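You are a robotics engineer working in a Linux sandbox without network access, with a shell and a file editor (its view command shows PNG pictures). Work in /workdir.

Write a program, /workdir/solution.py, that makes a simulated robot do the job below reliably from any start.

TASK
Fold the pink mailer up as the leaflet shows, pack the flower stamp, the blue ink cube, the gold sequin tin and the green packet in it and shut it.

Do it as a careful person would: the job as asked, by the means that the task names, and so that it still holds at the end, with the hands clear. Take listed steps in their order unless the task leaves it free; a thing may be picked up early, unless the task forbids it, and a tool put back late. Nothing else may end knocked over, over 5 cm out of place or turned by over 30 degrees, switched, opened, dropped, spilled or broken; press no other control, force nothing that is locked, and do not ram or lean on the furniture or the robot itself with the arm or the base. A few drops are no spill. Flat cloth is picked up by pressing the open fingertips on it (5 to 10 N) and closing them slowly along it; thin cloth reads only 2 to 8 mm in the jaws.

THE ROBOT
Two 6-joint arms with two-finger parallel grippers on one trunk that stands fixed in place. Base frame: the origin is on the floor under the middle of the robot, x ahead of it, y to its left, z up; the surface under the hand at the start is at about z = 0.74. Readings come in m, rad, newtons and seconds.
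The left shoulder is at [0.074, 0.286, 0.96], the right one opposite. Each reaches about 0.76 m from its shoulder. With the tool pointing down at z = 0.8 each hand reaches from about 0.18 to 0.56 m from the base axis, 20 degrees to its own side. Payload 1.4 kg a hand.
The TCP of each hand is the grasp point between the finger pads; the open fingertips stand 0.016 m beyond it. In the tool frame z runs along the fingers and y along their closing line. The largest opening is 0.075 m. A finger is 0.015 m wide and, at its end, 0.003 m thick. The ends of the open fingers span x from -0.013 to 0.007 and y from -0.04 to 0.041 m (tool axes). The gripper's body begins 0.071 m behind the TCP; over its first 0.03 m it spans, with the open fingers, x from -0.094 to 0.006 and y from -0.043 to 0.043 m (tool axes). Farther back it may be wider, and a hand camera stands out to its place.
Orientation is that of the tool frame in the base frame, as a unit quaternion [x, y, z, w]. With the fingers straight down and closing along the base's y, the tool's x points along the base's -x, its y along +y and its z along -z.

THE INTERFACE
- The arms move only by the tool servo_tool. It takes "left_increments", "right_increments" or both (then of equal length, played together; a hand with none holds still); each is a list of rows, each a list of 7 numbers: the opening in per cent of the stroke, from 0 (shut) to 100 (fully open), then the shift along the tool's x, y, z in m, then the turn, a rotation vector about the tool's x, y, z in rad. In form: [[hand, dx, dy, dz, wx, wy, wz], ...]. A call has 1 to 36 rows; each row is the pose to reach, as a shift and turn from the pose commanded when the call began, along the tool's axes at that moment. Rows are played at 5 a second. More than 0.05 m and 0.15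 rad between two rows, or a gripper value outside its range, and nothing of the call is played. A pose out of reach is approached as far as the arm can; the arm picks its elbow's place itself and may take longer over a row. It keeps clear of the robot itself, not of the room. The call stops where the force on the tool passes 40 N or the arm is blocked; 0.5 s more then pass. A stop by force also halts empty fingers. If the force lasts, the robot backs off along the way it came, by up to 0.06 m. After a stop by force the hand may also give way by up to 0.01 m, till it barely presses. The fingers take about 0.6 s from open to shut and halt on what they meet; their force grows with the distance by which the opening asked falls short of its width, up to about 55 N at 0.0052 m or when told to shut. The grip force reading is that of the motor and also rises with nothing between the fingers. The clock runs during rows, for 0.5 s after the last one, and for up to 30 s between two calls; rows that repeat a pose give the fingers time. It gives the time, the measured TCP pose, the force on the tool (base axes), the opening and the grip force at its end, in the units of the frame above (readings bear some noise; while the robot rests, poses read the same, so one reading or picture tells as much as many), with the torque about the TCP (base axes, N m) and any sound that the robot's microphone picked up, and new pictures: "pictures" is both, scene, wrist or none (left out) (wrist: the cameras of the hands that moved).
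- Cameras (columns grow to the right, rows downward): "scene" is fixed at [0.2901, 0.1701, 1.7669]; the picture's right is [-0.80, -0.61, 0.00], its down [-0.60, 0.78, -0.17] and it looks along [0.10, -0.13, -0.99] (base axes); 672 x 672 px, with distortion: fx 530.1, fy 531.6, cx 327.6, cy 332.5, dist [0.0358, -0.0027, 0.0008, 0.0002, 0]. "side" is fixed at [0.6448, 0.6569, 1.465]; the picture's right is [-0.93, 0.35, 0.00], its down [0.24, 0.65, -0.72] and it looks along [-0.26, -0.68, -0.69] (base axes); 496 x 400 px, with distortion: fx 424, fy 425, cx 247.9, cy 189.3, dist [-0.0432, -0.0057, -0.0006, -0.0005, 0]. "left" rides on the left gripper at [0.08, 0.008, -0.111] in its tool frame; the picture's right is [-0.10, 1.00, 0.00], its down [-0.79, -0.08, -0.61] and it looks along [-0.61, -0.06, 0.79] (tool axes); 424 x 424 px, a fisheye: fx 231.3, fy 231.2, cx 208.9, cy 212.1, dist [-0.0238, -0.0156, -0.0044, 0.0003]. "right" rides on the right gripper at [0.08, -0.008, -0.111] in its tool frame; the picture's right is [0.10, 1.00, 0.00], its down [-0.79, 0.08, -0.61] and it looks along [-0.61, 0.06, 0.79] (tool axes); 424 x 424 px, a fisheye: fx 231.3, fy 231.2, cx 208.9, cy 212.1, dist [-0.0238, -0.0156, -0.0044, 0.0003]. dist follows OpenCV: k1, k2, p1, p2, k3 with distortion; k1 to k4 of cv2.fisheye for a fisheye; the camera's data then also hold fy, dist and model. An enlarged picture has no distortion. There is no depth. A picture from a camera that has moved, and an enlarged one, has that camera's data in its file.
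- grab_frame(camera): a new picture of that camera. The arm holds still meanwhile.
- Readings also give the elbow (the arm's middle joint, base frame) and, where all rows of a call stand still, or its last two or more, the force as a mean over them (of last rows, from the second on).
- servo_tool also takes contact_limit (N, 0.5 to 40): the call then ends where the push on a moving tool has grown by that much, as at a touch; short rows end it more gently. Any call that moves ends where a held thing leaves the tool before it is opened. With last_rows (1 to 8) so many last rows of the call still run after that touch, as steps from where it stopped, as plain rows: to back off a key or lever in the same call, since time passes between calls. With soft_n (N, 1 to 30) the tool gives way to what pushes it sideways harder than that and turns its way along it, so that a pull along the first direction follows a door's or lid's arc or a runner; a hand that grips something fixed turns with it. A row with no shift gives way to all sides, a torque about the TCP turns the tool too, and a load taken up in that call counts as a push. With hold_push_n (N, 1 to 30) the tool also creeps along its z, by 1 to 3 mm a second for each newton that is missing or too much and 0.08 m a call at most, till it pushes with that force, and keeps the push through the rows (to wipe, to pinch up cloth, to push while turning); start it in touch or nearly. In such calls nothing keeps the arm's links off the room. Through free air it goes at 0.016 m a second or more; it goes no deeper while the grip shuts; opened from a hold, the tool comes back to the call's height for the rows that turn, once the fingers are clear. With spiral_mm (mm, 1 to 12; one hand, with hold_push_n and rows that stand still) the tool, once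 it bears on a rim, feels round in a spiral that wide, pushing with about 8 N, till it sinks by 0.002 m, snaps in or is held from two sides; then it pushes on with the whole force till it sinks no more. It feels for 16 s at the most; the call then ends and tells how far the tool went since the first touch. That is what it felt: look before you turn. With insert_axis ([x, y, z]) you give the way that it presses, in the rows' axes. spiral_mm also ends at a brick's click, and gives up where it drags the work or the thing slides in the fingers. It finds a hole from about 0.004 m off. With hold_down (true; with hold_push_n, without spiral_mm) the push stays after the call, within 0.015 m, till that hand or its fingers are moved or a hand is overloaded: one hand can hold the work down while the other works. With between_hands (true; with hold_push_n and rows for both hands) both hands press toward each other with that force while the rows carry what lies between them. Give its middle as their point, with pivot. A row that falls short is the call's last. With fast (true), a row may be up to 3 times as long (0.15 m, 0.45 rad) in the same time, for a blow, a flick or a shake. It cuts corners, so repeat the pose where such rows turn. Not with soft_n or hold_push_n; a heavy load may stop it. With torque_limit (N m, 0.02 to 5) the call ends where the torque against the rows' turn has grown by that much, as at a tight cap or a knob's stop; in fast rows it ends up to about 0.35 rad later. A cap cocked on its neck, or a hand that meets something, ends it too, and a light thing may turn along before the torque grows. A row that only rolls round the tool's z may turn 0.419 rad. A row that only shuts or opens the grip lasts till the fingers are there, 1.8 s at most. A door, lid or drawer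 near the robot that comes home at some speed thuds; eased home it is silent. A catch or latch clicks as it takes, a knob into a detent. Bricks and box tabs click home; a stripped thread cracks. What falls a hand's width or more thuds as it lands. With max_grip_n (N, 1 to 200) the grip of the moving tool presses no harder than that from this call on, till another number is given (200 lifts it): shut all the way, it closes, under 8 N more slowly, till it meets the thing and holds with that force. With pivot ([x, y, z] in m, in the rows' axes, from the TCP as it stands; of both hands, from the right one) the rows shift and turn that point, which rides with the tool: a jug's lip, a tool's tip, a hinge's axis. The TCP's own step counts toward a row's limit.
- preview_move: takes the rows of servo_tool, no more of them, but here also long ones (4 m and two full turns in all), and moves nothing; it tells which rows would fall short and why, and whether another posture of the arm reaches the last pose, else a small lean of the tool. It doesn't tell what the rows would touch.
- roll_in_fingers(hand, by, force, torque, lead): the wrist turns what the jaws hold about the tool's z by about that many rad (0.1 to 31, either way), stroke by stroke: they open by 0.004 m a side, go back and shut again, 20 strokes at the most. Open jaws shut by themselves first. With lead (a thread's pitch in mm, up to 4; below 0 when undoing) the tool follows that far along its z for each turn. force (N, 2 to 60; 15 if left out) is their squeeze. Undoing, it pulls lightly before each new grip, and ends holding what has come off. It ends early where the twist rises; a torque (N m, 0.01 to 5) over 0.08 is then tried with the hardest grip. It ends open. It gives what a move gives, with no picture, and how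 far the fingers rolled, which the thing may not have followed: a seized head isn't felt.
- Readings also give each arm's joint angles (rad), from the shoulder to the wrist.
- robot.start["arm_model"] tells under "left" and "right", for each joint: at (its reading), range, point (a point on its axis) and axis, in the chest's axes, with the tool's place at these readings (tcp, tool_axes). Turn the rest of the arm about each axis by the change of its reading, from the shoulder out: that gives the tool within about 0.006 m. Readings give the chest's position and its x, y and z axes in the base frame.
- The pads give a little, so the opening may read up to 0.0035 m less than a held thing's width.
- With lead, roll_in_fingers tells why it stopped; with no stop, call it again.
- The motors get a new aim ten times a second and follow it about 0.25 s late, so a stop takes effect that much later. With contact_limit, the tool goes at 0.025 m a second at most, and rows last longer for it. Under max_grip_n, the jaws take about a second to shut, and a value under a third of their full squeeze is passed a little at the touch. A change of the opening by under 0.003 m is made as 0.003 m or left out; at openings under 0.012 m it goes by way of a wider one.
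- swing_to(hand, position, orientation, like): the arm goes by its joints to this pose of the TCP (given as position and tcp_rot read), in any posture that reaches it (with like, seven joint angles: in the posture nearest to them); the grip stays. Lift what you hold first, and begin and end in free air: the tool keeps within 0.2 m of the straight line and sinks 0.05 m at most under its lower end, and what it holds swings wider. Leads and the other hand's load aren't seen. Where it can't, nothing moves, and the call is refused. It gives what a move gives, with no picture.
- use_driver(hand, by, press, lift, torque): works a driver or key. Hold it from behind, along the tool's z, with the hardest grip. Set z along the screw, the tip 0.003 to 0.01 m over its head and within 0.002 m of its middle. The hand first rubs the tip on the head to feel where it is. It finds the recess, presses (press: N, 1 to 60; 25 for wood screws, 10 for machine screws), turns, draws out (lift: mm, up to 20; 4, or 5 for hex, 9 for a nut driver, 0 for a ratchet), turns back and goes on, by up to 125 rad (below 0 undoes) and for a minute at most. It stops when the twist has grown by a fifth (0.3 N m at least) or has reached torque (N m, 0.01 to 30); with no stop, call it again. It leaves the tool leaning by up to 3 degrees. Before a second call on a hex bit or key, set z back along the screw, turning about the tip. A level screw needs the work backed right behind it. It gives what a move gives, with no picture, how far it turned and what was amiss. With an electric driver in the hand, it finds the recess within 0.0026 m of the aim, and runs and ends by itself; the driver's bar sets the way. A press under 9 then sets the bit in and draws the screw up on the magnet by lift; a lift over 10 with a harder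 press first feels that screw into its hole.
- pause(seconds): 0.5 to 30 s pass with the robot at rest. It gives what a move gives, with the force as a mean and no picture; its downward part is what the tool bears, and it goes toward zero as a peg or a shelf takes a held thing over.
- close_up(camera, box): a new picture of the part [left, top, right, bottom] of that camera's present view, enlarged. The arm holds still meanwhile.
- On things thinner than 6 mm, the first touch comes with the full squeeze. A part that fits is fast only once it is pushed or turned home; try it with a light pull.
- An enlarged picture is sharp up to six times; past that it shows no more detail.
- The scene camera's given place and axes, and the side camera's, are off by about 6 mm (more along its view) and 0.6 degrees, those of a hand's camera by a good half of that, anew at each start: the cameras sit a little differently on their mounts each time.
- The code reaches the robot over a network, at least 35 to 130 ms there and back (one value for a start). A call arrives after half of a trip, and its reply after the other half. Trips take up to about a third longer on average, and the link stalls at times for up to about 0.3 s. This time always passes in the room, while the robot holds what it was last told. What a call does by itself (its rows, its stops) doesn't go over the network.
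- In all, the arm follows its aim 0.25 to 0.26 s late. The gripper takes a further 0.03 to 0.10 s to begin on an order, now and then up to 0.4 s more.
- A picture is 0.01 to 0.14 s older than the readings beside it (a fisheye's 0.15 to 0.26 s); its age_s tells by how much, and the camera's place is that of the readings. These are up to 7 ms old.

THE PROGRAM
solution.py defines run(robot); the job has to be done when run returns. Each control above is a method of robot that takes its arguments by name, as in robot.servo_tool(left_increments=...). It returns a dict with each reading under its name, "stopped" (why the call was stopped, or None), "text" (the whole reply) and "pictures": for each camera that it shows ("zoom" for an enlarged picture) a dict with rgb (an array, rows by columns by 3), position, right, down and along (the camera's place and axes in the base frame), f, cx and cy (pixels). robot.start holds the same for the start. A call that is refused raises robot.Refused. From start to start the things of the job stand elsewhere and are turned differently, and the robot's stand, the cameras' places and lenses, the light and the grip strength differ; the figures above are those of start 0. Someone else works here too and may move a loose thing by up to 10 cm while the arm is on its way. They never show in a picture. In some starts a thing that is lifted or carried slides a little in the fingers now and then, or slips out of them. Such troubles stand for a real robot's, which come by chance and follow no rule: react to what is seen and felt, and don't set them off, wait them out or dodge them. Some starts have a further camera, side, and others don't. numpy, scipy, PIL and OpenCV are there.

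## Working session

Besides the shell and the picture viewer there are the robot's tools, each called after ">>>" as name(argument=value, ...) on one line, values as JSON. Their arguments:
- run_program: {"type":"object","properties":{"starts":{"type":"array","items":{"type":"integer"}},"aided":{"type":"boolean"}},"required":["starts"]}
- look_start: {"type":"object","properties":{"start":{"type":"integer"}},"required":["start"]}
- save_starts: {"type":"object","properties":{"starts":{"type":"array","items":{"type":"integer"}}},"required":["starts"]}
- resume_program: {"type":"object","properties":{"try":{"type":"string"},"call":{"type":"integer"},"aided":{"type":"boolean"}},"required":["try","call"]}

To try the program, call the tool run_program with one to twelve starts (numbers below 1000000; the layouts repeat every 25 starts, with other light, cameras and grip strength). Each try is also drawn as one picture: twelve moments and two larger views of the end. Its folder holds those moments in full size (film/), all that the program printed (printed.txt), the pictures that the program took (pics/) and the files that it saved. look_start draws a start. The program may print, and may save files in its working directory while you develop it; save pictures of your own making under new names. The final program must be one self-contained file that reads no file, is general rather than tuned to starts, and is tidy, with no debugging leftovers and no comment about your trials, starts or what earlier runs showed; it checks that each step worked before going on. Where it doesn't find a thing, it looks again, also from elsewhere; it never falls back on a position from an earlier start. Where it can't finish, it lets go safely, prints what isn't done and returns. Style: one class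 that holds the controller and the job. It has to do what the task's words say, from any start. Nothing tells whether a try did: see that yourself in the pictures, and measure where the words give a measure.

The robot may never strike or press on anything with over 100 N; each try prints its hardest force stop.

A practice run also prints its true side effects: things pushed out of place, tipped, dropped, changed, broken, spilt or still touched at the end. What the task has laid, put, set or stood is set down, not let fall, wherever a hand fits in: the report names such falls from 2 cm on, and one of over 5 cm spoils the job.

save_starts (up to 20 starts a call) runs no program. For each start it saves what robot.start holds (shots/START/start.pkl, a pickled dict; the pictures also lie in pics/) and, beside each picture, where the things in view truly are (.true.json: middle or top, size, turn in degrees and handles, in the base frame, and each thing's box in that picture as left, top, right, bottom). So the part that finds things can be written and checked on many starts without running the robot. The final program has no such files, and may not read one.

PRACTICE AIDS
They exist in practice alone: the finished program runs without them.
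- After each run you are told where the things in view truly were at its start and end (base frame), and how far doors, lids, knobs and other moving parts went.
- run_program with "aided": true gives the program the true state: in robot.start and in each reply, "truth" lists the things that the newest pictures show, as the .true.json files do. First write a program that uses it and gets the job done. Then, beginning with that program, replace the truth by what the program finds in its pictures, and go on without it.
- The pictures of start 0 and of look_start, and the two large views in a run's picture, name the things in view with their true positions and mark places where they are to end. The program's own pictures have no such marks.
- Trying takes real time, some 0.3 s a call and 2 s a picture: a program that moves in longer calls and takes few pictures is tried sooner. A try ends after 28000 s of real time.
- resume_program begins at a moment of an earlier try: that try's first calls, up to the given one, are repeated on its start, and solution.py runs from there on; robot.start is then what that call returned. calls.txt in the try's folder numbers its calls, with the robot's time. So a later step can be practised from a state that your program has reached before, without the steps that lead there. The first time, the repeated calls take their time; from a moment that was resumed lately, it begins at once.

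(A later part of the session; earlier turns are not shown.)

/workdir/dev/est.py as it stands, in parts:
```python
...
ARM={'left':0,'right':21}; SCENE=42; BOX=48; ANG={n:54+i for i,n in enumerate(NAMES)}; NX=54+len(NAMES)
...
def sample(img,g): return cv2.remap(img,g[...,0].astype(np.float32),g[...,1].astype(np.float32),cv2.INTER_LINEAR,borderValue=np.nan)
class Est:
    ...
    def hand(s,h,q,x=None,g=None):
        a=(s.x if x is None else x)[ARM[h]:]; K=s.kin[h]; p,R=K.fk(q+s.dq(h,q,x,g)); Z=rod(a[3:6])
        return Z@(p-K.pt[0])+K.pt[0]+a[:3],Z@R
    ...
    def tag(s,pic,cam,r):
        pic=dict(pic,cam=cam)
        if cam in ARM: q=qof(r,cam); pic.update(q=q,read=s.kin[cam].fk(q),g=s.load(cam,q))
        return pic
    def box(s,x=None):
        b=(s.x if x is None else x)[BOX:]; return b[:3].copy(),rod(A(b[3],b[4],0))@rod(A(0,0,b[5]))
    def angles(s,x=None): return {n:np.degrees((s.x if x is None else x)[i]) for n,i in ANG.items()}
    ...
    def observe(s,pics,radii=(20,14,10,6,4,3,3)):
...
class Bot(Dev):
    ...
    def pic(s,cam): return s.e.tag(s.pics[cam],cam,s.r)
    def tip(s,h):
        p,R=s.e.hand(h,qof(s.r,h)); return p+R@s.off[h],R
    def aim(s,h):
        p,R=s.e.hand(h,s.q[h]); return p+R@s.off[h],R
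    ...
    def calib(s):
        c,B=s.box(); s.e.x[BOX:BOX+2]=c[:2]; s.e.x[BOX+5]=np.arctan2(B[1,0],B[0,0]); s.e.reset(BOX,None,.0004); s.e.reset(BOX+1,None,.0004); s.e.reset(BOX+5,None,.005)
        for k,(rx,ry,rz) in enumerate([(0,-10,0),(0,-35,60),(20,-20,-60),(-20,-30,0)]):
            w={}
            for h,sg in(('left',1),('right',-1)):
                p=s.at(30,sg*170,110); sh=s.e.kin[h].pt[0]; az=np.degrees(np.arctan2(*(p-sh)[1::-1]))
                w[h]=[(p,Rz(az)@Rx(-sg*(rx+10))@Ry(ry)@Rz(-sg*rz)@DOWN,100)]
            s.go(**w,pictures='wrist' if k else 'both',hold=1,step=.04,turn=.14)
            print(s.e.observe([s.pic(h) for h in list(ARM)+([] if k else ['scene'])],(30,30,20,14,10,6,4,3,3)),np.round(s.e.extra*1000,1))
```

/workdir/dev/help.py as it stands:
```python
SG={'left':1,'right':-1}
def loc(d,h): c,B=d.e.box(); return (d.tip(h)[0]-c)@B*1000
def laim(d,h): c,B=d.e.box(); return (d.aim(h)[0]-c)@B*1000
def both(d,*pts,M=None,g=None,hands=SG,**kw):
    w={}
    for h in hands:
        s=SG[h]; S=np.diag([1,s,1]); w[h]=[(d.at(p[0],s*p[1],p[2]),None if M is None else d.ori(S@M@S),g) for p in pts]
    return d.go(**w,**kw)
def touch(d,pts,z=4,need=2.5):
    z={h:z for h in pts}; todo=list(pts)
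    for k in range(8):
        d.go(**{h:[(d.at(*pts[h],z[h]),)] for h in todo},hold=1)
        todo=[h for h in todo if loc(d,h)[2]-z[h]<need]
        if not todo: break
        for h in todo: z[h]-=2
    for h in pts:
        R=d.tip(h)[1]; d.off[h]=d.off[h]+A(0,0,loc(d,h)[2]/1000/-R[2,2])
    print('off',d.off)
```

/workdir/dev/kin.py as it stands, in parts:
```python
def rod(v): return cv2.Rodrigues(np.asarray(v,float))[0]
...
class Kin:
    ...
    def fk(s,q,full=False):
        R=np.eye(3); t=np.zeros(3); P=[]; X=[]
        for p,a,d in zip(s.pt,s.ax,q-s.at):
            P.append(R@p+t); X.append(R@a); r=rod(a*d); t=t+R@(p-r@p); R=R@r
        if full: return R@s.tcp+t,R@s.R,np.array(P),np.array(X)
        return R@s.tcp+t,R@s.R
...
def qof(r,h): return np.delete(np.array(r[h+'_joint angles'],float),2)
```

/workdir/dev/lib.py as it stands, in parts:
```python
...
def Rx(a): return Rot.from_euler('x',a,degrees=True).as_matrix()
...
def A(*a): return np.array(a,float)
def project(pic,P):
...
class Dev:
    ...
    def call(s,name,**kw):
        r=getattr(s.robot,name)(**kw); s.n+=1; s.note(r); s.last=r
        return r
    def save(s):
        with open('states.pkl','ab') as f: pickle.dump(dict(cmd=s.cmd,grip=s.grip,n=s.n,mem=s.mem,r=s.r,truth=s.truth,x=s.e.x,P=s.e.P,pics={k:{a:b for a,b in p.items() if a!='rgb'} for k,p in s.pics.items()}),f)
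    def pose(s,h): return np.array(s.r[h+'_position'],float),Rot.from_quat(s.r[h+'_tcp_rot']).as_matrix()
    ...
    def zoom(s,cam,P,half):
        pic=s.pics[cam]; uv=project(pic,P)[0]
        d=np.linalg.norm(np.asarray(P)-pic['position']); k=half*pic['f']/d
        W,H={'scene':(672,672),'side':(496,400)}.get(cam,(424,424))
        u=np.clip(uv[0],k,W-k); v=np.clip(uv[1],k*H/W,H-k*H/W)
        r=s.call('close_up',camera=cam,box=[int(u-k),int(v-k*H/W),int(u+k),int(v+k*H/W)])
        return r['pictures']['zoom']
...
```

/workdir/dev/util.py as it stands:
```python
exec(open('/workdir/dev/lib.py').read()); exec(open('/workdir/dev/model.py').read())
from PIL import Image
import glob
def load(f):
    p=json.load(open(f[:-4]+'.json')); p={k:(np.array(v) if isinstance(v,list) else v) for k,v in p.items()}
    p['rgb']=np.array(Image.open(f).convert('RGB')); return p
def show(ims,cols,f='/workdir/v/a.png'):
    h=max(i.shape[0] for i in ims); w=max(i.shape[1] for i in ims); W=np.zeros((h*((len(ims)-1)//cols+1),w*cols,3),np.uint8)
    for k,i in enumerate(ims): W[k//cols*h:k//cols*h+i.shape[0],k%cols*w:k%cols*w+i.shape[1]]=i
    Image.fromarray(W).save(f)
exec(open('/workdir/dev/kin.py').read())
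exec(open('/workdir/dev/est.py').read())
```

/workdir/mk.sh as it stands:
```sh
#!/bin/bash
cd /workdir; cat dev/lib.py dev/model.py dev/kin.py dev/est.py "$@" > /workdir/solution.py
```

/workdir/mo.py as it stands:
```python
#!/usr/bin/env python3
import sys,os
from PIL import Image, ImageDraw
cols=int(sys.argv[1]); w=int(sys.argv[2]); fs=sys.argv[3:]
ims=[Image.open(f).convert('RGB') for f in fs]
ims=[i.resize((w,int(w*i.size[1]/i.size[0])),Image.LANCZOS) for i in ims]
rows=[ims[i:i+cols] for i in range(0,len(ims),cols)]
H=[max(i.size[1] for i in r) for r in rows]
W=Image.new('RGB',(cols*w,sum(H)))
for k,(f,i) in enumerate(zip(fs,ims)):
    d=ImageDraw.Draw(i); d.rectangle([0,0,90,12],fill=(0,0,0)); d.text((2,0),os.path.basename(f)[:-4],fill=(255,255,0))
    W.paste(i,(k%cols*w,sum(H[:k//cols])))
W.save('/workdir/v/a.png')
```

>>> run_program(starts=[12], aided=true)

```text
start 12: the program ran to its end; ended at 22 s after 15 calls; force stops 0; side effects: none; picture: runs/016_start12/film.png
truly, at the start (base frame, m): pink mailer middle [0.445, 0.045, 0.741], turned -89.0 degrees; flower stamp middle [0.395, -0.292, 0.757], turned -95.0 degrees; pink mailer inside top [0.449, 0.045, 0.743], turned -89.0 degrees; blue ink cube middle [0.467, -0.305, 0.757], turned -109.0 degrees; gold sequin tin middle [0.54, -0.319, 0.757], turned -101.0 degrees; green packet middle [0.611, -0.332, 0.757], turned -97.0 degrees; pink mailer front wall middle [0.353, 0.043, 0.741], turned to 0.0 degrees (shut 90.0, open 0.0); pink mailer right front ear middle [0.357, -0.08, 0.741], turned to -0.0 degrees (shut 90.0, open 0.0); pink mailer left front ear middle [0.351, 0.165, 0.741], turned to -0.0 degrees (shut 90.0, open 0.0); pink mailer right outer wall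 middle [0.449, -0.085, 0.741], turned to 0.0 degrees (shut 90.0, open 0.0); pink mailer left outer wall middle [0.442, 0.175, 0.741], turned to 0.0 degrees (shut 90.0, open 0.0); swap goods board middle [0.503, -0.312, 0.744], turned -101.0 degrees; pink mailer right inner wall middle [0.45, -0.154, 0.741], turned to 0.0 degrees (shut 90.0, open 0.0); pink mailer right wall top middle [0.449, -0.12, 0.741], turned to 0.0 degrees (shut 90.0, open 0.0); pink mailer left wall top middle [0.441, 0.21, 0.741], turned to 0.0 degrees (shut 90.0, open 0.0); pink mailer left inner wall middle [0.441, 0.244, 0.741], turned to 0.0 degrees (shut 90.0, open 0.0)
truly, at the end (base frame, m): pink mailer middle [0.445, 0.045, 0.741], turned -89.0 degrees; flower stamp middle [0.395, -0.292, 0.757], turned -95.0 degrees; pink mailer inside top [0.449, 0.045, 0.743], turned -89.0 degrees; blue ink cube middle [0.467, -0.305, 0.757], turned -109.0 degrees; gold sequin tin middle [0.54, -0.319, 0.757], turned -101.0 degrees; green packet middle [0.611, -0.332, 0.757], turned -97.0 degrees; pink mailer left outer wall middle [0.442, 0.175, 0.741], turned to 0.0 degrees (shut 90.0, open 0.0); pink mailer right outer wall middle [0.449, -0.085, 0.741], turned to 0.0 degrees (shut 90.0, open 0.0); pink mailer left wall top middle [0.441, 0.21, 0.741], turned to 0.0 degrees (shut 90.0, open 0.0); pink mailer right wall top middle [0.449, -0.12, 0.741], turned to 0.0 degrees (shut 90.0, open 0.0); pink mailer left inner wall middle [0.441, 0.244, 0.741], turned to 0.0 degrees (shut 90.0, open 0.0); pink mailer right inner wall middle [0.45, -0.154, 0.741], turned to 0.0 degrees (shut 90.0, open 0.0); pink mailer left front ear middle [0.351, 0.165, 0.741], turned to -0.0 degrees (shut 90.0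, open 0.0); pink mailer right back ear middle [0.54, -0.075, 0.741], turned to 0.0 degrees (shut 90.0, open 0.0); pink mailer right front ear middle [0.357, -0.08, 0.741], turned to -0.0 degrees (shut 90.0, open 0.0); pink mailer left back ear middle [0.534, 0.169, 0.741], turned to 0.0 degrees (shut 90.0, open 0.0)
truly, parts that move: pink mailer front wall turns from 90 (shut) to 0 (open) degrees: 0 at the start, 0 to 0 on the way, 0 at the end; pink mailer right front ear turns from 90 (shut) to 0 (open) degrees: -0 at the start, -0 to -0 on the way, -0 at the end; pink mailer left front ear turns from 90 (shut) to 0 (open) degrees: -0 at the start, -0 to -0 on the way, -0 at the end; pink mailer right outer wall turns from 90 (shut) to 0 (open) degrees: 0 at the start, 0 to 0 on the way, 0 at the end; pink mailer left outer wall turns from 90 (shut) to 0 (open) degrees: 0 at the start, 0 to 0 on the way, 0 at the end; pink mailer right inner wall turns from 90 (shut) to 0 (open) degrees: 0 at the start, 0 to 0 on the way, 0 at the end; pink mailer right wall top turns from 90 (shut) to 0 (open) degrees: 0 at the start, 0 to 0 on the way, 0 at the end; pink mailer left wall top turns from 90 (shut) to 0 (open) degrees: 0 at the start, 0 to 0 on the way, 0 at the end
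#1 t=2.4 l tip=[ 30.4 170.1 110.3] err=[0.4 0.1 0.3] rot=0.4 F=[-2.2  0.1  0.2] gap=75.0
#1 t=2.4 r tip=[  27.3 -168.2  109.8] err=[-2.7  1.8 -0.2] rot=0.6 F=[-0.3  0.3  0.6] gap=75.0
[(461, 422), (463, 412), (482, 340)] [ 0.   0.   0.  -0.1  0.  -0.1 -0.   0.  -0.  -0.  -0.  -0.1  0.  -0.  -0.  -0.   0.  -0. ]
#2 t=5.3 l tip=[ 29.8 170.6 109.4] err=[-0.2  0.6 -0.6] rot=0.6 F=[-0.  -0.4 -0.6] gap=75.0
#2 t=5.3 r tip=[  28.7 -170.6  109.1] err=[-1.3 -0.6 -0.9] rot=0.3 F=[ 0.5  0.6 -0.3] gap=75.0
[(446, 348), (446, 365)] [-0.1  0.2 -0.   0.6 -0.1 -0.4  0.   0.1 -0.1  0.3  0.2  0. ]
#3 t=9.7 l tip=[ 29.1 170.7 110. ] err=[-0.9  0.7 -0. ] rot=0.5 F=[0.3 1.  0.6] gap=75.0
#3 t=9.7 r tip=[  30.1 -170.3  109.1] err=[ 0.1 -0.3 -0.9] rot=0.4 F=[ 1.1 -0.6 -0.6] gap=75.0
[(366, 326), (385, 328)] [ 0.2 -0.3 -0.3 -0.6 -0.5 -0.6  0.1  0.1 -0.1 -0.1 -0.   0.9]
#4 t=12.9 l tip=[ 27.9 169.7 108.6] err=[-2.1 -0.3 -1.4] rot=0.6 F=[ 1.3 -0.5 -0.7] gap=75.0
#4 t=12.9 r tip=[  28.6 -170.1  109.4] err=[-1.4 -0.1 -0.6] rot=0.3 F=[ 1.2  1.1 -0. ] gap=75.0
[(317, 283), (326, 287)] [ 0.  -0.2  0.2  0.4 -0.4 -0.8  0.4  0.3 -0.2 -0.   0.7  1.3]
#5 t=15.3 l tip=[ -1.2 120.7  68.9] err=[-1.2  0.7 -1.1] rot=0.3 F=[-1.1  0.8  0.4] gap=75.0
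#5 t=15.3 r tip=[   1.7 -119.6   69.1] err=[ 1.7  0.4 -0.9] rot=0.2 F=[-0.8  0.   0.6] gap=75.0
#6 t=16.7 l tip=[ -1.4 120.8  69. ] err=[-1.4  0.8 -1. ] rot=0.3 F=[-0.2  0.6  0.3] gap=75.0
#6 t=16.7 r tip=[   1.7 -119.6   69.1] err=[ 1.7  0.4 -0.9] rot=0.2 F=[-1.9 -1.  -0.1] gap=75.0
#9 t=18.4 l tip=[ -1.6 120.5  69.4] err=[-1.6  0.5 -0.6] rot=0.1 F=[-0.1  0.   0.4] gap=38.1
#9 t=18.4 r tip=[   0.4 -119.2   68.3] err=[ 0.4  0.8 -1.7] rot=0.2 F=[ 0.5  0.4 -1.1] gap=38.1
#12 t=20.1 l tip=[ -1.9 119.8  69.4] err=[-1.9 -0.2 -0.6] rot=0.1 F=[-0.7  0.2 -0.2] gap=10.9
#12 t=20.1 r tip=[   0.4 -119.2   68.3] err=[ 0.4  0.8 -1.7] rot=0.2 F=[-0.2  0.5 -0.1] gap=10.9
#15 t=22.1 l tip=[ -1.9 119.8  69.4] err=[-1.9 -0.2 -0.6] rot=0.1 F=[-0.2 -0.3 -0.1] gap=75.0
#15 t=22.1 r tip=[   1.9 -118.6   69.6] err=[ 1.9  1.4 -0.4] rot=0.2 F=[-0.3  0.9 -0.1] gap=75.0
```

```bash
cd /workdir; R=$(ls -d runs/* | tail -1); ls $R/pics | grep png | tr '\n' ' '; python3 mo.py 3 500 $(ls $R/pics/*zoom*.png)
```

```text
000_left.png 000_right.png 000_scene.png 000_side.png 001_left.png 001_right.png 001_scene.png 002_left.png 002_right.png 003_left.png 003_right.png 005_left.png 005_right.png 008_left.png 008_right.png 009_zoom.png 010_zoom.png 011_left.png 011_right.png 012_zoom.png 013_zoom.png 014_left.png 014_right.png 015_zoom.png 016_zoom.png 
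```

View /workdir/v/a.png

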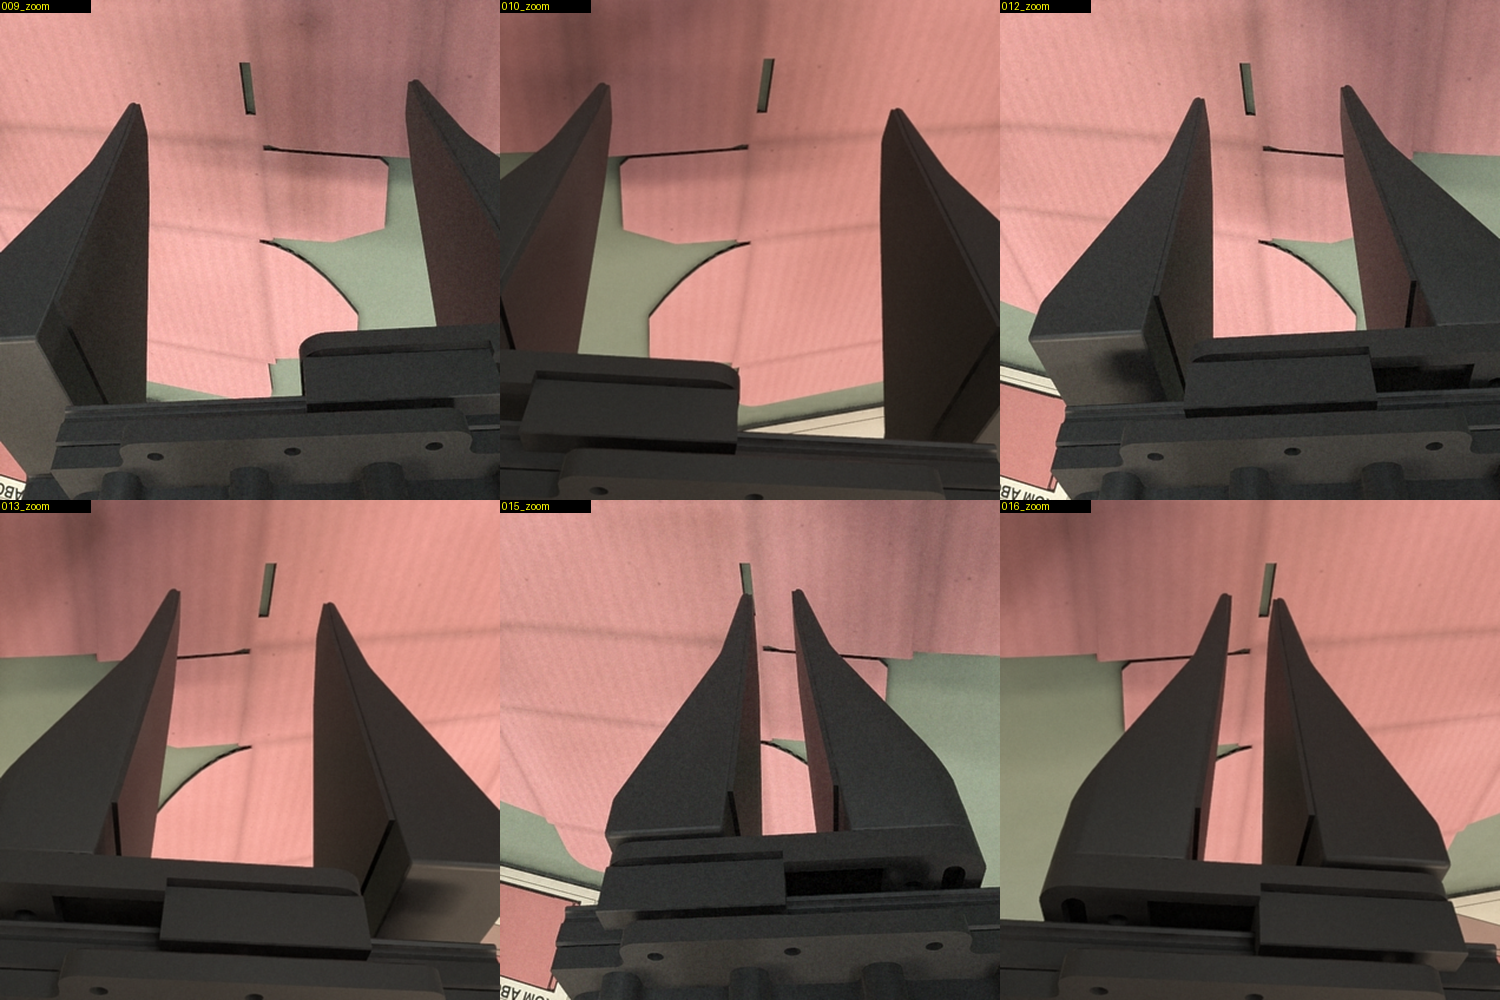

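```bash
cd /workdir; cat > /tmp/t.py <<'E'
exec(open('/workdir/dev/util.py').read())
from scipy.optimize import least_squares
R_='runs/016_start12/pics/'
NOM={'left':(A(.08,.008,-.111),),'right':(A(.08,-.008,-.111),)}
import pickle
st=pickle.load(open('shots/12/start.pkl','rb'))
for h in NOM:
    p=np.array(st[h+'_position']); R=Rot.from_quat(st[h+'_tcp_rot']).as_matrix(); c=st['pictures'][h]
    K=Kin(st['arm_model'][h],np.array(st['chest position'])); p,R=K.fk(qof(st,h))
    C=R.T@np.c_[c['right'],c['down'],c['along']]; print(h,R.T@(c['position']-p),C.T); NOM[h]=(NOM[h][0],C)
data=[]
for z,f,h,g in(('009','008','left',75),('010','008','right',75),('012','011','left',38.1),('013','011','right',38.1),('015','014','left',10.9),('016','014','right',10.9)):
    zp=load(R_+z+'_zoom.png'); fp=load(R_+f+'_'+h+'.png'); Cf=np.c_[fp['right'],fp['down'],fp['along']]; Cz=np.c_[zp['right'],zp['down'],zp['along']]
    lum=np.log(cv2.GaussianBlur(zp['rgb'].astype(np.float32).sum(2),(0,0),1.0)+200)
    lum=cv2.GaussianBlur(zp['rgb'].astype(np.float32).sum(2),(0,0),1.0)
    data.append((h,g,zp,Cf.T@Cz,lum))
print(zp['rgb'].shape,zp['f'])
def outline(s,g,sg):
    x1,x2,z2,x3,t0,t1,z1,t2=s
    L=[((6,0,16),(x1,0,16)),((x1,0,16),(x2,0,z2)),((x2,0,z2),(x3,0,-13)),((6,t0,16),(6,0,16)),((6,t1,z1),(6,t0,16)),((6,t2,-30),(6,t1,z1))]
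    P=[];T=[]
    for k,(a,b) in enumerate(L):
        a=A(*a);b=A(*b); n=[4,8,12,2,12,12][k]
        if k==0 and g<30: n=0
        for t in np.linspace(.2,.8,n) if n<5 else np.linspace(.1,.9,n): P.append(a+(b-a)*t); T.append((b-a)/np.linalg.norm(b-a))
    P=np.array(P)+A(0,g/2,0); T=np.array(T); P[:,1]*=sg; T[:,1]*=sg
    return P/1000,T
def cam(h,x,zp,D):
    C=rod(x[3:])@NOM[h][1]@D
    return dict(zp,position=NOM[h][0]+x[:3],right=C[:,0],down=C[:,1],along=C[:,2])
v=np.r_[np.zeros(12),-6,-16,6,-36,2.2,6,-8,14]
def pts(v):
    out=[]
    for h,g,zp,D,lum in data:
        x=v[:6] if h=='left' else v[6:12]; c=cam(h,x*1e-3,zp,D)
        for sg in(1,-1):
            P,T=outline(v[12:],g,sg); uv=project(c,P); t=project(c,P+T*1e-3)-uv; n=np.c_[t[:,1],-t[:,0]]*-sg; n/=np.linalg.norm(n,axis=1)[:,None]
            out.append((uv,n))
    return out
for rad in(30,30,20,12,8,5,4,4):
    O=pts(v); tg=[]
    for k,(uv,n) in enumerate(O):
        lum=data[k//2][4]; u=np.arange(-rad-2,rad+2.01,.25); l=sample(lum,uv[:,None]+u[None,:,None]*n[:,None]); d=np.nan_to_num(l[:,8:]-l[:,:-8]); j=d.argmax(1); tg.append((uv+u[4:-4][j][:,None]*n,n,d.max(1)>25))
    def res(v): return np.r_[np.concatenate([((uv-t)*n).sum(1)*ok for (uv,_),(t,n,ok) in zip(pts(v),tg)]),v[3:6]/5,v[9:12]/5,(v[12:]-A(-6,-16,6,-36,2.2,6,-8,14))/(3 if rad<10 else .1)]
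    r=least_squares(res,v,loss='cauchy',f_scale=max(.7,rad/4)); v=r.x; print(rad,np.round(v,2),np.median(abs(r.fun)))
ims=[]
for k,(h,g,zp,D,lum) in enumerate(data):
    im=zp['rgb'].copy()
    for uv,n in pts(v)[2*k:2*k+2]:
        for p in uv: cv2.circle(im,tuple(np.round(p).astype(int)),1,(0,255,0),-1)
    ims.append(im[:400])
show(ims,2)
E
python3 /tmp/t.py
```

```text
left [ 0.08    0.0081 -0.1121] [[-0.0964  0.9954  0.0017]
 [-0.7867 -0.0752 -0.6128]
 [-0.6098 -0.0603  0.7904]]
right [ 0.0805 -0.0082 -0.1107] [[ 0.0982  0.9952  0.0012]
 [-0.7862  0.0782 -0.6131]
 [-0.6102  0.0594  0.79  ]]
(424, 424, 3) 459.9
30 [ -3.68  -6.03  -6.75   7.69  50.09   2.66  -4.21   0.81   1.03   7.84  26.51   6.82  -6.03 -15.99   5.98 -35.59   2.86   6.61  -8.    14.19] 0.6387426659850275
30 [  0.9   -6.83  -5.52   3.78  11.16  -0.15  -2.41   0.49   1.14   5.95  12.15   5.52  -5.98 -16.01   6.01 -25.31   2.8    6.55  -8.06  14.58] 0.4442180852978575
20 [  1.8   -6.61  -4.77   4.92   4.7    0.98  -1.4    0.27   2.15   4.42   3.59   4.78  -5.97 -15.99   5.99 -27.24   2.86   6.75  -8.08  15.06] 0.38612236281324486
12 [  2.58  -6.5   -4.22   5.41  -1.18   1.52  -0.81  -0.17   2.88   2.31  -1.97   2.19  -5.97 -15.93   5.94 -26.82   2.9    6.89  -8.1   15.45] 0.33737893309647515
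8 [  2.57  -6.47  -5.17   5.75   1.77   1.45  -0.8   -0.39   2.01   0.94   0.64   1.59  -4.54 -15.78   4.13 -26.49   2.89   7.57 -10.62  15.56] 0.20731112832063803
5 [  2.54  -6.51  -5.1    5.34   1.64   1.51  -0.9   -0.37   2.08   1.16   1.08   1.52  -4.82 -16.06   3.93 -26.62   2.87   7.6  -10.71  15.57] 0.23809113777847452
4 [  2.58  -6.4   -5.08   6.05   1.41   1.75  -0.88  -0.4    2.07   1.07   0.96   1.31  -4.74 -15.8    4.24 -26.7    2.88   7.63 -10.84  15.6 ] 0.24426639802025066
4 [  2.58  -6.45  -5.12   5.82   1.58   1.5   -0.86  -0.42   2.09   0.99   0.85   1.26  -4.86 -15.98   3.99 -26.61   2.88   7.66 -10.9   15.6 ] 0.2454547159903793
```

View /workdir/v/a.png

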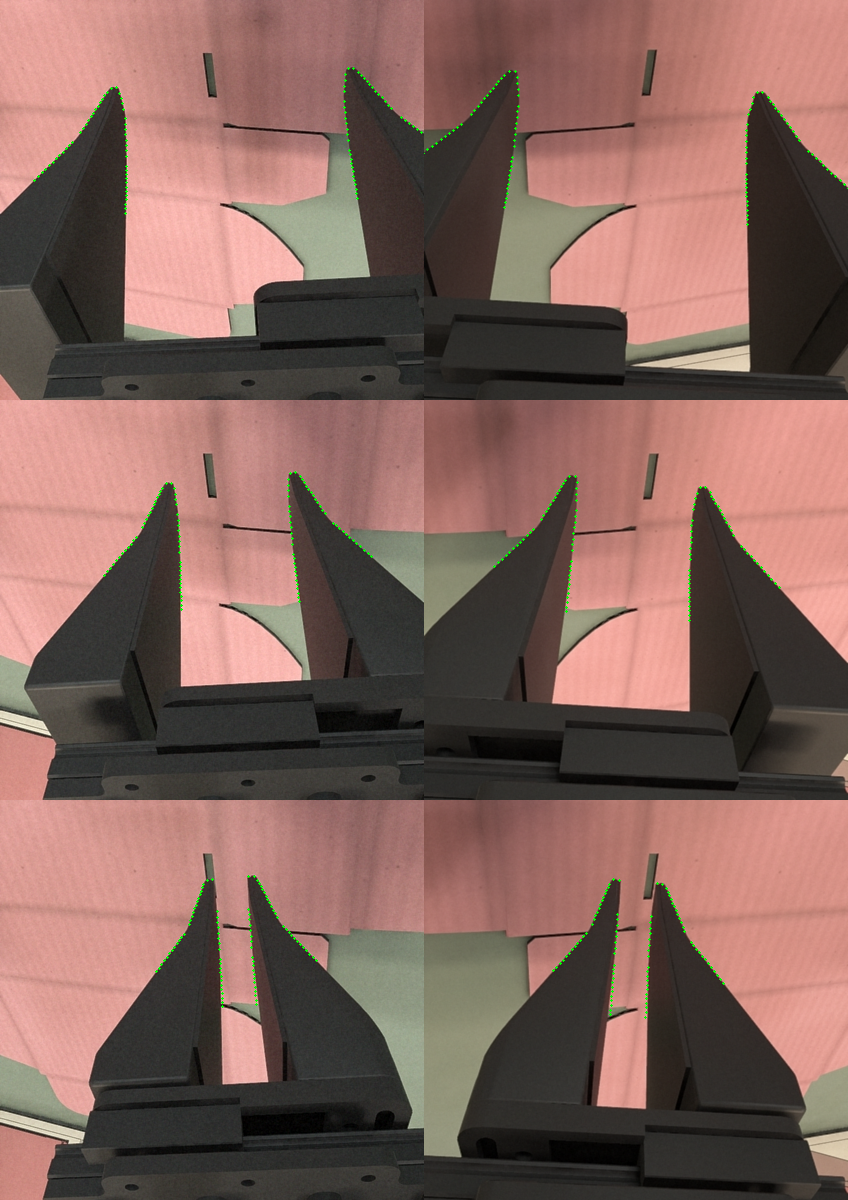

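```bash
cd /workdir; python3 - <<'E'
s=open('dev/est.py').read()
s=s.replace("""        if cam in ARM: q=qof(r,cam); pic.update(q=q,read=s.kin[cam].fk(q),g=s.load(cam,q))
        return pic
""","""        if cam in ARM: q=qof(r,cam); pic.update(q=q,read=s.kin[cam].fk(q),g=s.load(cam,q),pose=(np.array(r[cam+'_position']),Rot.from_quat(r[cam+'_tcp_rot']).as_matrix()),gap=r[cam+'_finger_gap'])
        return pic
    def fingers(s,pic,radii=(30,30,20,12,8,5,4,4)):
        h=pic['cam']; o=ARM[h]+15; p0,R0=pic['pose']; C0=R0.T@np.c_[pic['right'],pic['down'],pic['along']]; t0=R0.T@(pic['position']-p0)
        L=[((6,0,16),(-4.9,0,16),4),((-4.9,0,16),(-16,0,4),8),((-16,0,4),(-26.6,0,-13),12),((6,2.9,16),(6,0,16),3),((6,7.66,-10.9),(6,2.9,16),12),((6,15.6,-30),(6,7.66,-10.9),12)]
        P=np.concatenate([A(*a)+np.outer(np.linspace(.15,.85,n),A(*b)-A(*a)) for a,b,n in L])/1000+A(0,pic['gap']/2,0); T=np.concatenate([np.tile(A(*b)-A(*a),(n,1)) for a,b,n in L])*1e-5
        sg=np.repeat([1,-1],len(P)); P=np.r_[P,P*A(1,-1,1)]; T=np.r_[T,T*A(1,-1,1)]
        lum=cv2.GaussianBlur(pic['rgb'].astype(np.float32).sum(2),(0,0),1.0); x=s.x.copy(); Lam=np.linalg.inv(s.P)
        def see(m,Q): C=rod(m[3:])@C0; return project(dict(pic,position=t0+m[:3],right=C[:,0],down=C[:,1],along=C[:,2]),Q)
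        for rad in radii:
            m=x[o:o+6]; uv=see(m,P); t=see(m,P+T)-uv; n=np.c_[t[:,1],-t[:,0]]*-sg[:,None]; n/=np.linalg.norm(n,axis=1)[:,None]
            u=np.arange(-rad-2,rad+2.01,.25); l=sample(lum,uv[:,None]+u[None,:,None]*n[:,None]); d=np.nan_to_num(l[:,8:]-l[:,:-8]); off=u[4:-4][d.argmax(1)]; ok=d.max(1)>25
            J=np.zeros((len(P),NX)); J[:,o:o+6]=np.stack([((see(m+e,P)-uv)*n).sum(1)/1e-5 for e in np.eye(6)*1e-5],1); dx=np.zeros(NX); sd=max(.7,rad/4)
            for _ in range(5):
                w=.5*ok/(1+((off-J@dx)/sd)**2)/sd**2; H=J.T@(J*w[:,None])+Lam; dx=np.linalg.solve(H,J.T@(w*off)-Lam@(x-s.x))
            x+=dx
        s.x=x; s.P=np.linalg.inv(H)
        return int((ok&(abs(off)<1)).sum()),len(P),np.round(x[o:o+6]*1000,1)
""")
s=s.replace("""        p,R=s.e.hand(h,qof(s.r,h)); return p+R@s.off[h],R
""","""        q=qof(s.r,h); p,R=s.e.hand(h,q); p0,R0=s.e.kin[h].fk(q); p1,R1=s.pose(h); D=R@R0.T; p,R=p+D@(p1-p0),D@R1
        return p+R@s.off[h],R
""")
s=s.replace("""            print(s.e.observe([s.pic(h) for h in list(ARM)+([] if k else ['scene'])],(30,30,20,14,10,6,4,3,3)),np.round(s.e.extra*1000,1))
""","""            if k==0:
                for h in ARM: print(s.e.fingers(s.e.tag(s.call('close_up',camera=h,box=[120,140,300,320])['pictures']['zoom'],h,s.r)))
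            print(s.e.observe([s.pic(h) for h in list(ARM)+([] if k else ['scene'])],(30,30,20,14,10,6,4,3,3)),np.round(s.e.extra*1000,1))
""")
open('dev/est.py','w').write(s)
E
cat > dev/e7.py <<'E'
def run(robot):
    d=Bot(robot); d.calib(); O='front fearL fearR'
    both(d,(-82,150,50),M=Rx(-3),g=40,pictures='wrist',hold=2)
    d.e.observe([d.pic(h) for h in ARM],(6,4,3,3))
    for h,s in SG.items(): d.off[h]=A(0,s*.015,.016)
    both(d,(-82,155,8),hold=1)
    both(d,(-82,155,-4),step=.004,hold=1,pictures='wrist')
    for h in SG: d.zoom(h,d.pose(h)[0]+d.pose(h)[1]@d.off[h],.02)
    def arc(a,k=16,dn=0): a=np.radians(a); return (-82,94.8+57*np.cos(a)-k,57*np.sin(a)-dn)
    both(d,(-82,135,-4),step=.005,hold=1)
    for z in(-2,0,3):
        both(d,(-82,135,z),step=.001,pictures='wrist'); d.angles(O)
    for a in(10,25,40,55,65):
        both(d,arc(a),step=.004,pictures='wrist'); d.angles(O)
    for h in SG: d.zoom(h,d.pose(h)[0]+d.pose(h)[1]@d.off[h],.03)
    d.save()
    both(d,arc(65,0,-20),pictures='both'); d.angles(O)
    for t in (2,10): d.call('pause',seconds=t); d.call('grab_frame',camera='right'); d.angles(O)
    d.save()
E
./mk.sh dev/help.py dev/e7.py; cat > last.sh <<'E'
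#!/bin/bash
cd /workdir; R=$(ls -d runs/* | tail -1); echo $R; n=${1:-30}; head -$n $R/printed.txt | cut -c1-130
Z=$(ls $R/pics/*zoom*.png 2>/dev/null | tail -${2:-6}); [ -n "$Z" ] && python3 mo.py 3 420 $Z
E
chmod +x last.sh
```

```text
(no output)
```

>>> run_program(starts=[12], aided=true)

```text
start 12: the program ran to its end; ended at 45 s after 27 calls; force stops 0; side effects: none; picture: runs/017_start12/film.png
truly, at the start (base frame, m): pink mailer middle [0.445, 0.045, 0.741], turned -89.0 degrees; flower stamp middle [0.395, -0.292, 0.757], turned -95.0 degrees; pink mailer inside top [0.449, 0.045, 0.743], turned -89.0 degrees; blue ink cube middle [0.467, -0.305, 0.757], turned -109.0 degrees; gold sequin tin middle [0.54, -0.319, 0.757], turned -101.0 degrees; green packet middle [0.611, -0.332, 0.757], turned -97.0 degrees; pink mailer front wall middle [0.353, 0.043, 0.741], turned to 0.0 degrees (shut 90.0, open 0.0); pink mailer right front ear middle [0.357, -0.08, 0.741], turned to -0.0 degrees (shut 90.0, open 0.0); pink mailer left front ear middle [0.351, 0.165, 0.741], turned to -0.0 degrees (shut 90.0, open 0.0); pink mailer right outer wall middle [0.449, -0.085, 0.741], turned to 0.0 degrees (shut 90.0, open 0.0); pink mailer left outer wall middle [0.442, 0.175, 0.741], turned to 0.0 degrees (shut 90.0, open 0.0); swap goods board middle [0.503, -0.312, 0.744], turned -101.0 degrees; pink mailer right inner wall middle [0.45, -0.154, 0.741], turned to 0.0 degrees (shut 90.0, open 0.0); pink mailer right wall top middle [0.449, -0.12, 0.741], turned to 0.0 degrees (shut 90.0, open 0.0); pink mailer left wall top middle [0.441, 0.21, 0.741], turned to 0.0 degrees (shut 90.0, open 0.0); pink mailer left inner wall middle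 [0.441, 0.244, 0.741], turned to 0.0 degrees (shut 90.0, open 0.0)
truly, at the end (base frame, m): pink mailer middle [0.446, 0.045, 0.741], turned -89.0 degrees; flower stamp middle [0.395, -0.292, 0.757], turned -95.0 degrees; pink mailer inside top [0.45, 0.045, 0.743], turned -89.0 degrees; blue ink cube middle [0.467, -0.305, 0.757], turned -109.0 degrees; gold sequin tin middle [0.54, -0.319, 0.757], turned -101.0 degrees; green packet middle [0.611, -0.332, 0.757], turned -97.0 degrees; pink mailer right front ear middle [0.357, -0.079, 0.742], turned to -0.0 degrees (shut 90.0, open 0.0); pink mailer left front ear middle [0.351, 0.165, 0.742], turned to 0.0 degrees (shut 90.0, open 0.0); pink mailer right outer wall middle [0.449, -0.085, 0.742], turned to 0.0 degrees (shut 90.0, open 0.0); pink mailer left outer wall middle [0.443, 0.175, 0.742], turned to 0.0 degrees (shut 90.0, open 0.0); pink mailer right wall top middle [0.45, -0.12, 0.742], turned to -0.0 degrees (shut 90.0, open 0.0); pink mailer left wall top middle [0.442, 0.21, 0.742], turned to -0.0 degrees (shut 90.0, open 0.0); pink mailer front wall middle [0.353, 0.043, 0.742], turned to 0.0 degrees (shut 90.0, open 0.0); pink mailer right inner wall middle [0.451, -0.154, 0.742], turned to -0.0 degrees (shut 90.0, open 0.0); pink mailer left inner wall middle [0.441, 0.244, 0.742], turned to -0.0 degrees (shut 90.0, open 0.0); pink mailer left back ear middle [0.534, 0.17, 0.742], turned to 0.0 degrees (shut 90.0, open 0.0)
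truly, parts that move: pink mailer front wall turns from 90 (shut) to 0 (open) degrees: 0 at the start, 0 to 0 on the way, 0 at the end; pink mailer right front ear turns from 90 (shut) to 0 (open) degrees: -0 at the start, -0.1 to -0 on the way, -0 at the end; pink mailer left front ear turns from 90 (shut) to 0 (open) degrees: -0 at the start, -0.1 to -0 on the way, 0 at the end; pink mailer right outer wall turns from 90 (shut) to 0 (open) degrees: 0 at the start, 0 to 0 on the way, 0 at the end; pink mailer left outer wall turns from 90 (shut) to 0 (open) degrees: 0 at the start, 0 to 0 on the way, 0 at the end; pink mailer right inner wall turns from 90 (shut) to 0 (open) degrees: 0 at the start, 0 to 0 on the way, -0 at the end; pink mailer right wall top turns from 90 (shut) to 0 (open) degrees: 0 at the start, 0 to 0 on the way, -0 at the end; pink mailer left wall top turns from 90 (shut) to 0 (open) degrees: 0 at the start, 0 to 0 on the way, -0 at the end
 F=[ 1.2 -7.  13.2] gap=29.1
#13 t=21.4 l tip=[-81.5 152.9   2.7] err=[ 0.5 17.9  4.7] rot=4.7 F=[ 2.7  7.9 15.1] gap=29.7
#13 t=21.4 r tip=[ -82.8 -152.3    2.1] err=[ -0.8 -17.3   4.1] rot=4.1 F=[ 3.2 -7.4 11.9] gap=29.1
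   ang: front=0.0 fearL=-0.1 fearR=-0.1 | [0.445, 0.045, 0.742] 1.0 0
#14 t=22.6 l tip=[-83.4 142.5   2.7] err=[-1.4  7.5  2.7] rot=2.0 F=[0.  1.  4.3] gap=30.5
#14 t=22.6 r tip=[ -83.1 -144.9    2. ] err=[-1.1 -9.9  2. ] rot=2.4 F=[-0.2 -2.2  3.2] gap=30.0
   ang: front=0.0 fearL=-0.0 fearR=-0.0 | [0.446, 0.045, 0.742] 1.0 0
#15 t=24.0 l tip=[-82.7 137.8   3.5] err=[-0.7  2.8  0.5] rot=1.0 F=[-1.1  0.  -0.2] gap=30.5
#15 t=24.0 r tip=[ -83.4 -140.9    2.7] err=[-1.4 -5.9 -0.3] rot=1.4 F=[ 0.4 -0.1  1.2] gap=29.7
   ang: front=0.0 fearL=0.0 fearR=-0.0 | [0.446, 0.045, 0.741] 1.0 0
#16 t=25.0 l tip=[-81.9 137.4   8.8] err=[ 0.1  2.4 -1.1] rot=0.5 F=[ 0.5  0.2 -0.3] gap=30.5
#16 t=25.0 r tip=[ -82.1 -138.     9.2] err=[-0.1 -3.  -0.7] rot=0.6 F=[ 1.1  0.1 -0.1] gap=29.7
   ang: front=0.0 fearL=0.0 fearR=-0.0 | [0.446, 0.045, 0.741] 1.0 0
#17 t=26.4 l tip=[-82.9 131.6  22.8] err=[-0.9  1.2 -1.3] rot=0.5 F=[ 0.7  0.2 -0.2] gap=30.5
#17 t=26.4 r tip=[ -80.9 -132.5   22.3] err=[ 1.1 -2.  -1.8] rot=0.5 F=[-0.8 -0.3 -0.1] gap=29.7
   ang: front=0.0 fearL=0.0 fearR=-0.0 | [0.446, 0.045, 0.741] 1.0 0
#18 t=27.8 l tip=[-80.8 123.4  36.2] err=[ 1.3  0.9 -0.5] rot=0.5 F=[ 1.  -0.  -0.5] gap=30.5
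#18 t=27.8 r tip=[ -81.7 -123.5   35.8] err=[ 0.3 -1.  -0.9] rot=0.5 F=[ 0.2 -0.2 -0.2] gap=29.7
   ang: front=0.0 fearL=0.0 fearR=-0.0 | [0.446, 0.045, 0.741] 1.0 0
#19 t=29.2 l tip=[-81.9 113.3  45.3] err=[ 0.2  1.8 -1.4] rot=0.4 F=[0.4 1.1 0.2] gap=30.5
#19 t=29.2 r tip=[ -81.5 -112.4   46.2] err=[ 0.5 -0.9 -0.5] rot=0.4 F=[-1.2 -0.7  0.1] gap=29.7
   ang: front=0.0 fearL=0.0 fearR=-0.0 | [0.446, 0.045, 0.741] 1.0 0
#20 t=30.4 l tip=[-81.  104.3  51.5] err=[ 1.   1.4 -0.1] rot=0.4 F=[-1.3  0.1  0.9] gap=30.5
#20 t=30.4 r tip=[ -80.2 -102.7   52.5] err=[1.8 0.1 0.8] rot=0.4 F=[-0.6 -0.6  0.4] gap=29.7
   ang: front=0.0 fearL=0.0 fearR=-0.0 | [0.446, 0.045, 0.741] 1.0 0
#23 t=31.5 l tip=[-81.5 119.   71.5] err=[ 0.5  0.1 -0.1] rot=0.4 F=[-0.  -0.4  0.2] gap=30.5
#23 t=31.5 r tip=[ -81.8 -119.6   70.6] err=[ 0.2 -0.8 -1. ] rot=0.5 F=[0.5 0.5 0.5] gap=29.7
   ang: front=0.0 fearL=0.0 fearR=-0.0 | [0.446, 0.045, 0.741] 1.0 0
   ang: front=0.0 fearL=0.0 fearR=-0.0 | [0.446, 0.045, 0.741] 1.0 0
   ang: front=0.0 fearL=0.0 fearR=-0.0 | [0.446, 0.045, 0.741] 1.0 0
```

```bash
cd /workdir; ./last.sh 27
```

```text
runs/017_start12
#1 t=2.4 l tip=[ 30.6 169.9 110.8] err=[ 0.6 -0.1  0.8] rot=0.3 F=[-2.2  0.1  0.2] gap=75.0
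#1 t=2.4 r tip=[  27.6 -168.2  109.7] err=[-2.4  1.8 -0.3] rot=0.6 F=[-0.3  0.3  0.6] gap=75.0
(94, 102, array([ 2.8, -7.3, -4.7,  6.1,  0.7, -1.4]))
(96, 102, array([-1. , -0.5,  2.3,  1.3,  0.6, -1.2]))
[(462, 423), (463, 412), (482, 340)] [ 0.   0.   0.  -0.1  0.  -0.  -0.   0.   0.  -0.  -0.1 -0.1  0.  -0.  -0.  -0.   0.  -0. ]
#4 t=5.4 l tip=[ 29.4 170.6 109.4] err=[-0.6  0.6 -0.6] rot=0.5 F=[-0.2 -0.2 -0.6] gap=75.0
#4 t=5.4 r tip=[  28.4 -170.8  109.6] err=[-1.6 -0.8 -0.4] rot=0.4 F=[ 1.2  0.9 -0.6] gap=75.0
[(445, 353), (448, 363)] [-0.1  0.  -0.   0.3 -0.3 -0.6 -0.   0.2 -0.1  0.4  0.3  0.3]
#5 t=9.7 l tip=[ 29.7 170.3 110.1] err=[-0.3  0.3  0.1] rot=0.3 F=[0.  0.9 0.8] gap=75.0
#5 t=9.7 r tip=[  29.2 -170.5  108.1] err=[-0.8 -0.5 -1.9] rot=0.6 F=[-0.7 -0.7 -0.6] gap=75.0
[(372, 331), (383, 326)] [-0.3 -0.3 -0.4 -0.8  0.7 -1.  -0.2  0.1 -0.  -0.2  0.2  1. ]
#6 t=13.0 l tip=[ 28.2 169.6 108.9] err=[-1.8 -0.4 -1.1] rot=0.4 F=[ 1.2 -0.5 -0.7] gap=75.0
#6 t=13.0 r tip=[  28.3 -170.3  109.8] err=[-1.7 -0.3 -0.2] rot=0.3 F=[-0.9  0.   0. ] gap=75.0
[(319, 282), (324, 284)] [ 0.  -0.2  0.1  0.4 -0.6 -1.1  0.3 -0.1  0.3  0.7 -0.2  0.5]
#7 t=15.5 l tip=[-81.3 150.9  49.4] err=[ 0.7  0.9 -0.6] rot=0.2 F=[-0.2  0.6  0.7] gap=30.5
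#7 t=15.5 r tip=[ -80.8 -151.4   50.6] err=[ 1.2 -1.4  0.6] rot=0.2 F=[-0.4 -0.2  0.4] gap=29.7
#8 t=16.8 l tip=[-80.1 155.9   8.9] err=[1.9 0.9 0.9] rot=0.2 F=[0.6 1.2 0.6] gap=30.5
#8 t=16.8 r tip=[ -81.9 -154.9   11. ] err=[0.1 0.1 3. ] rot=0.3 F=[ 0.4 -0.6  0.5] gap=29.7
#9 t=18.4 l tip=[-81.8 155.4   0.4] err=[0.2 0.4 4.4] rot=0.1 F=[ 2.1  1.3 11.7] gap=30.2
#9 t=18.4 r tip=[ -82.5 -155.     0.2] err=[-0.4 -0.   4.2] rot=0.3 F=[-0.7 -0.9  7.6] gap=29.7
#12 t=20.3 l tip=[-81.8 153.2   1.8] err=[ 0.2 18.2  5.8] rot=4.3 F=[ 2.8  7.6 16.5] gap=29.7
#12 t=20.3 r tip=[ -82.8 -152.3    1.8] err=[ -0.8 -17.3   5.8] rot=4.0 F=[ 1.2 -7.  13.2] gap=29.1
#13 t=21.4 l tip=[-81.5 152.9   2.7] err=[ 0.5 17.9  4.7] rot=4.7 F=[ 2.7  7.9 15.1] gap=29.7
#13 t=21.4 r tip=[ -82.8 -152.3    2.1] err=[ -0.8 -17.3   4.1] rot=4.1 F=[ 3.2 -7.4 11.9] gap=29.1
   ang: front=0.0 fearL=-0.1 fearR=-0.1 | [0.445, 0.045, 0.742] 1.0 0
#14 t=22.6 l tip=[-83.4 142.5   2.7] err=[-1.4  7.5  2.7] rot=2.0 F=[0.  1.  4.3] gap=30.5
#14 t=22.6 r tip=[ -83.1 -144.9    2. ] err=[-1.1 -9.9  2. ] rot=2.4 F=[-0.2 -2.2  3.2] gap=30.0
```

```bash
cd /workdir; cat > dev/e7.py <<'E'
def run(robot):
    d=Bot(robot,('017_start12',6)); O='front fearL fearR'
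    for h,s in SG.items(): d.off[h]=A(0,s*.0375,.016)
    both(d,(-82,155,40),(-82,155,8),M=Rx(-11),g=100,hold=1)
    both(d,(-82,154,-3),step=.004,hold=1)
    def arc(a,k=16,dn=0): a=np.radians(a); return (-82,94.8+57*np.cos(a)-k,57*np.sin(a)-dn)
    both(d,(-82,136,-3),step=.005,hold=1)
    for z in(0,3):
        both(d,(-82,136,z),step=.001,pictures='wrist'); d.angles(O)
    for a in(10,25,40,55,65):
        both(d,arc(a),step=.004,pictures='wrist'); d.angles(O)
    for h in SG: d.zoom(h,d.pose(h)[0]+d.pose(h)[1]@d.off[h],.03)
    d.save()
    both(d,arc(65,0,-20),pictures='both'); d.angles(O)
    for t in (2,10): d.call('pause',seconds=t); d.call('grab_frame',camera='right'); d.angles(O)
    d.save()
E
./mk.sh dev/help.py dev/e7.py
```

```text
(no output)
```

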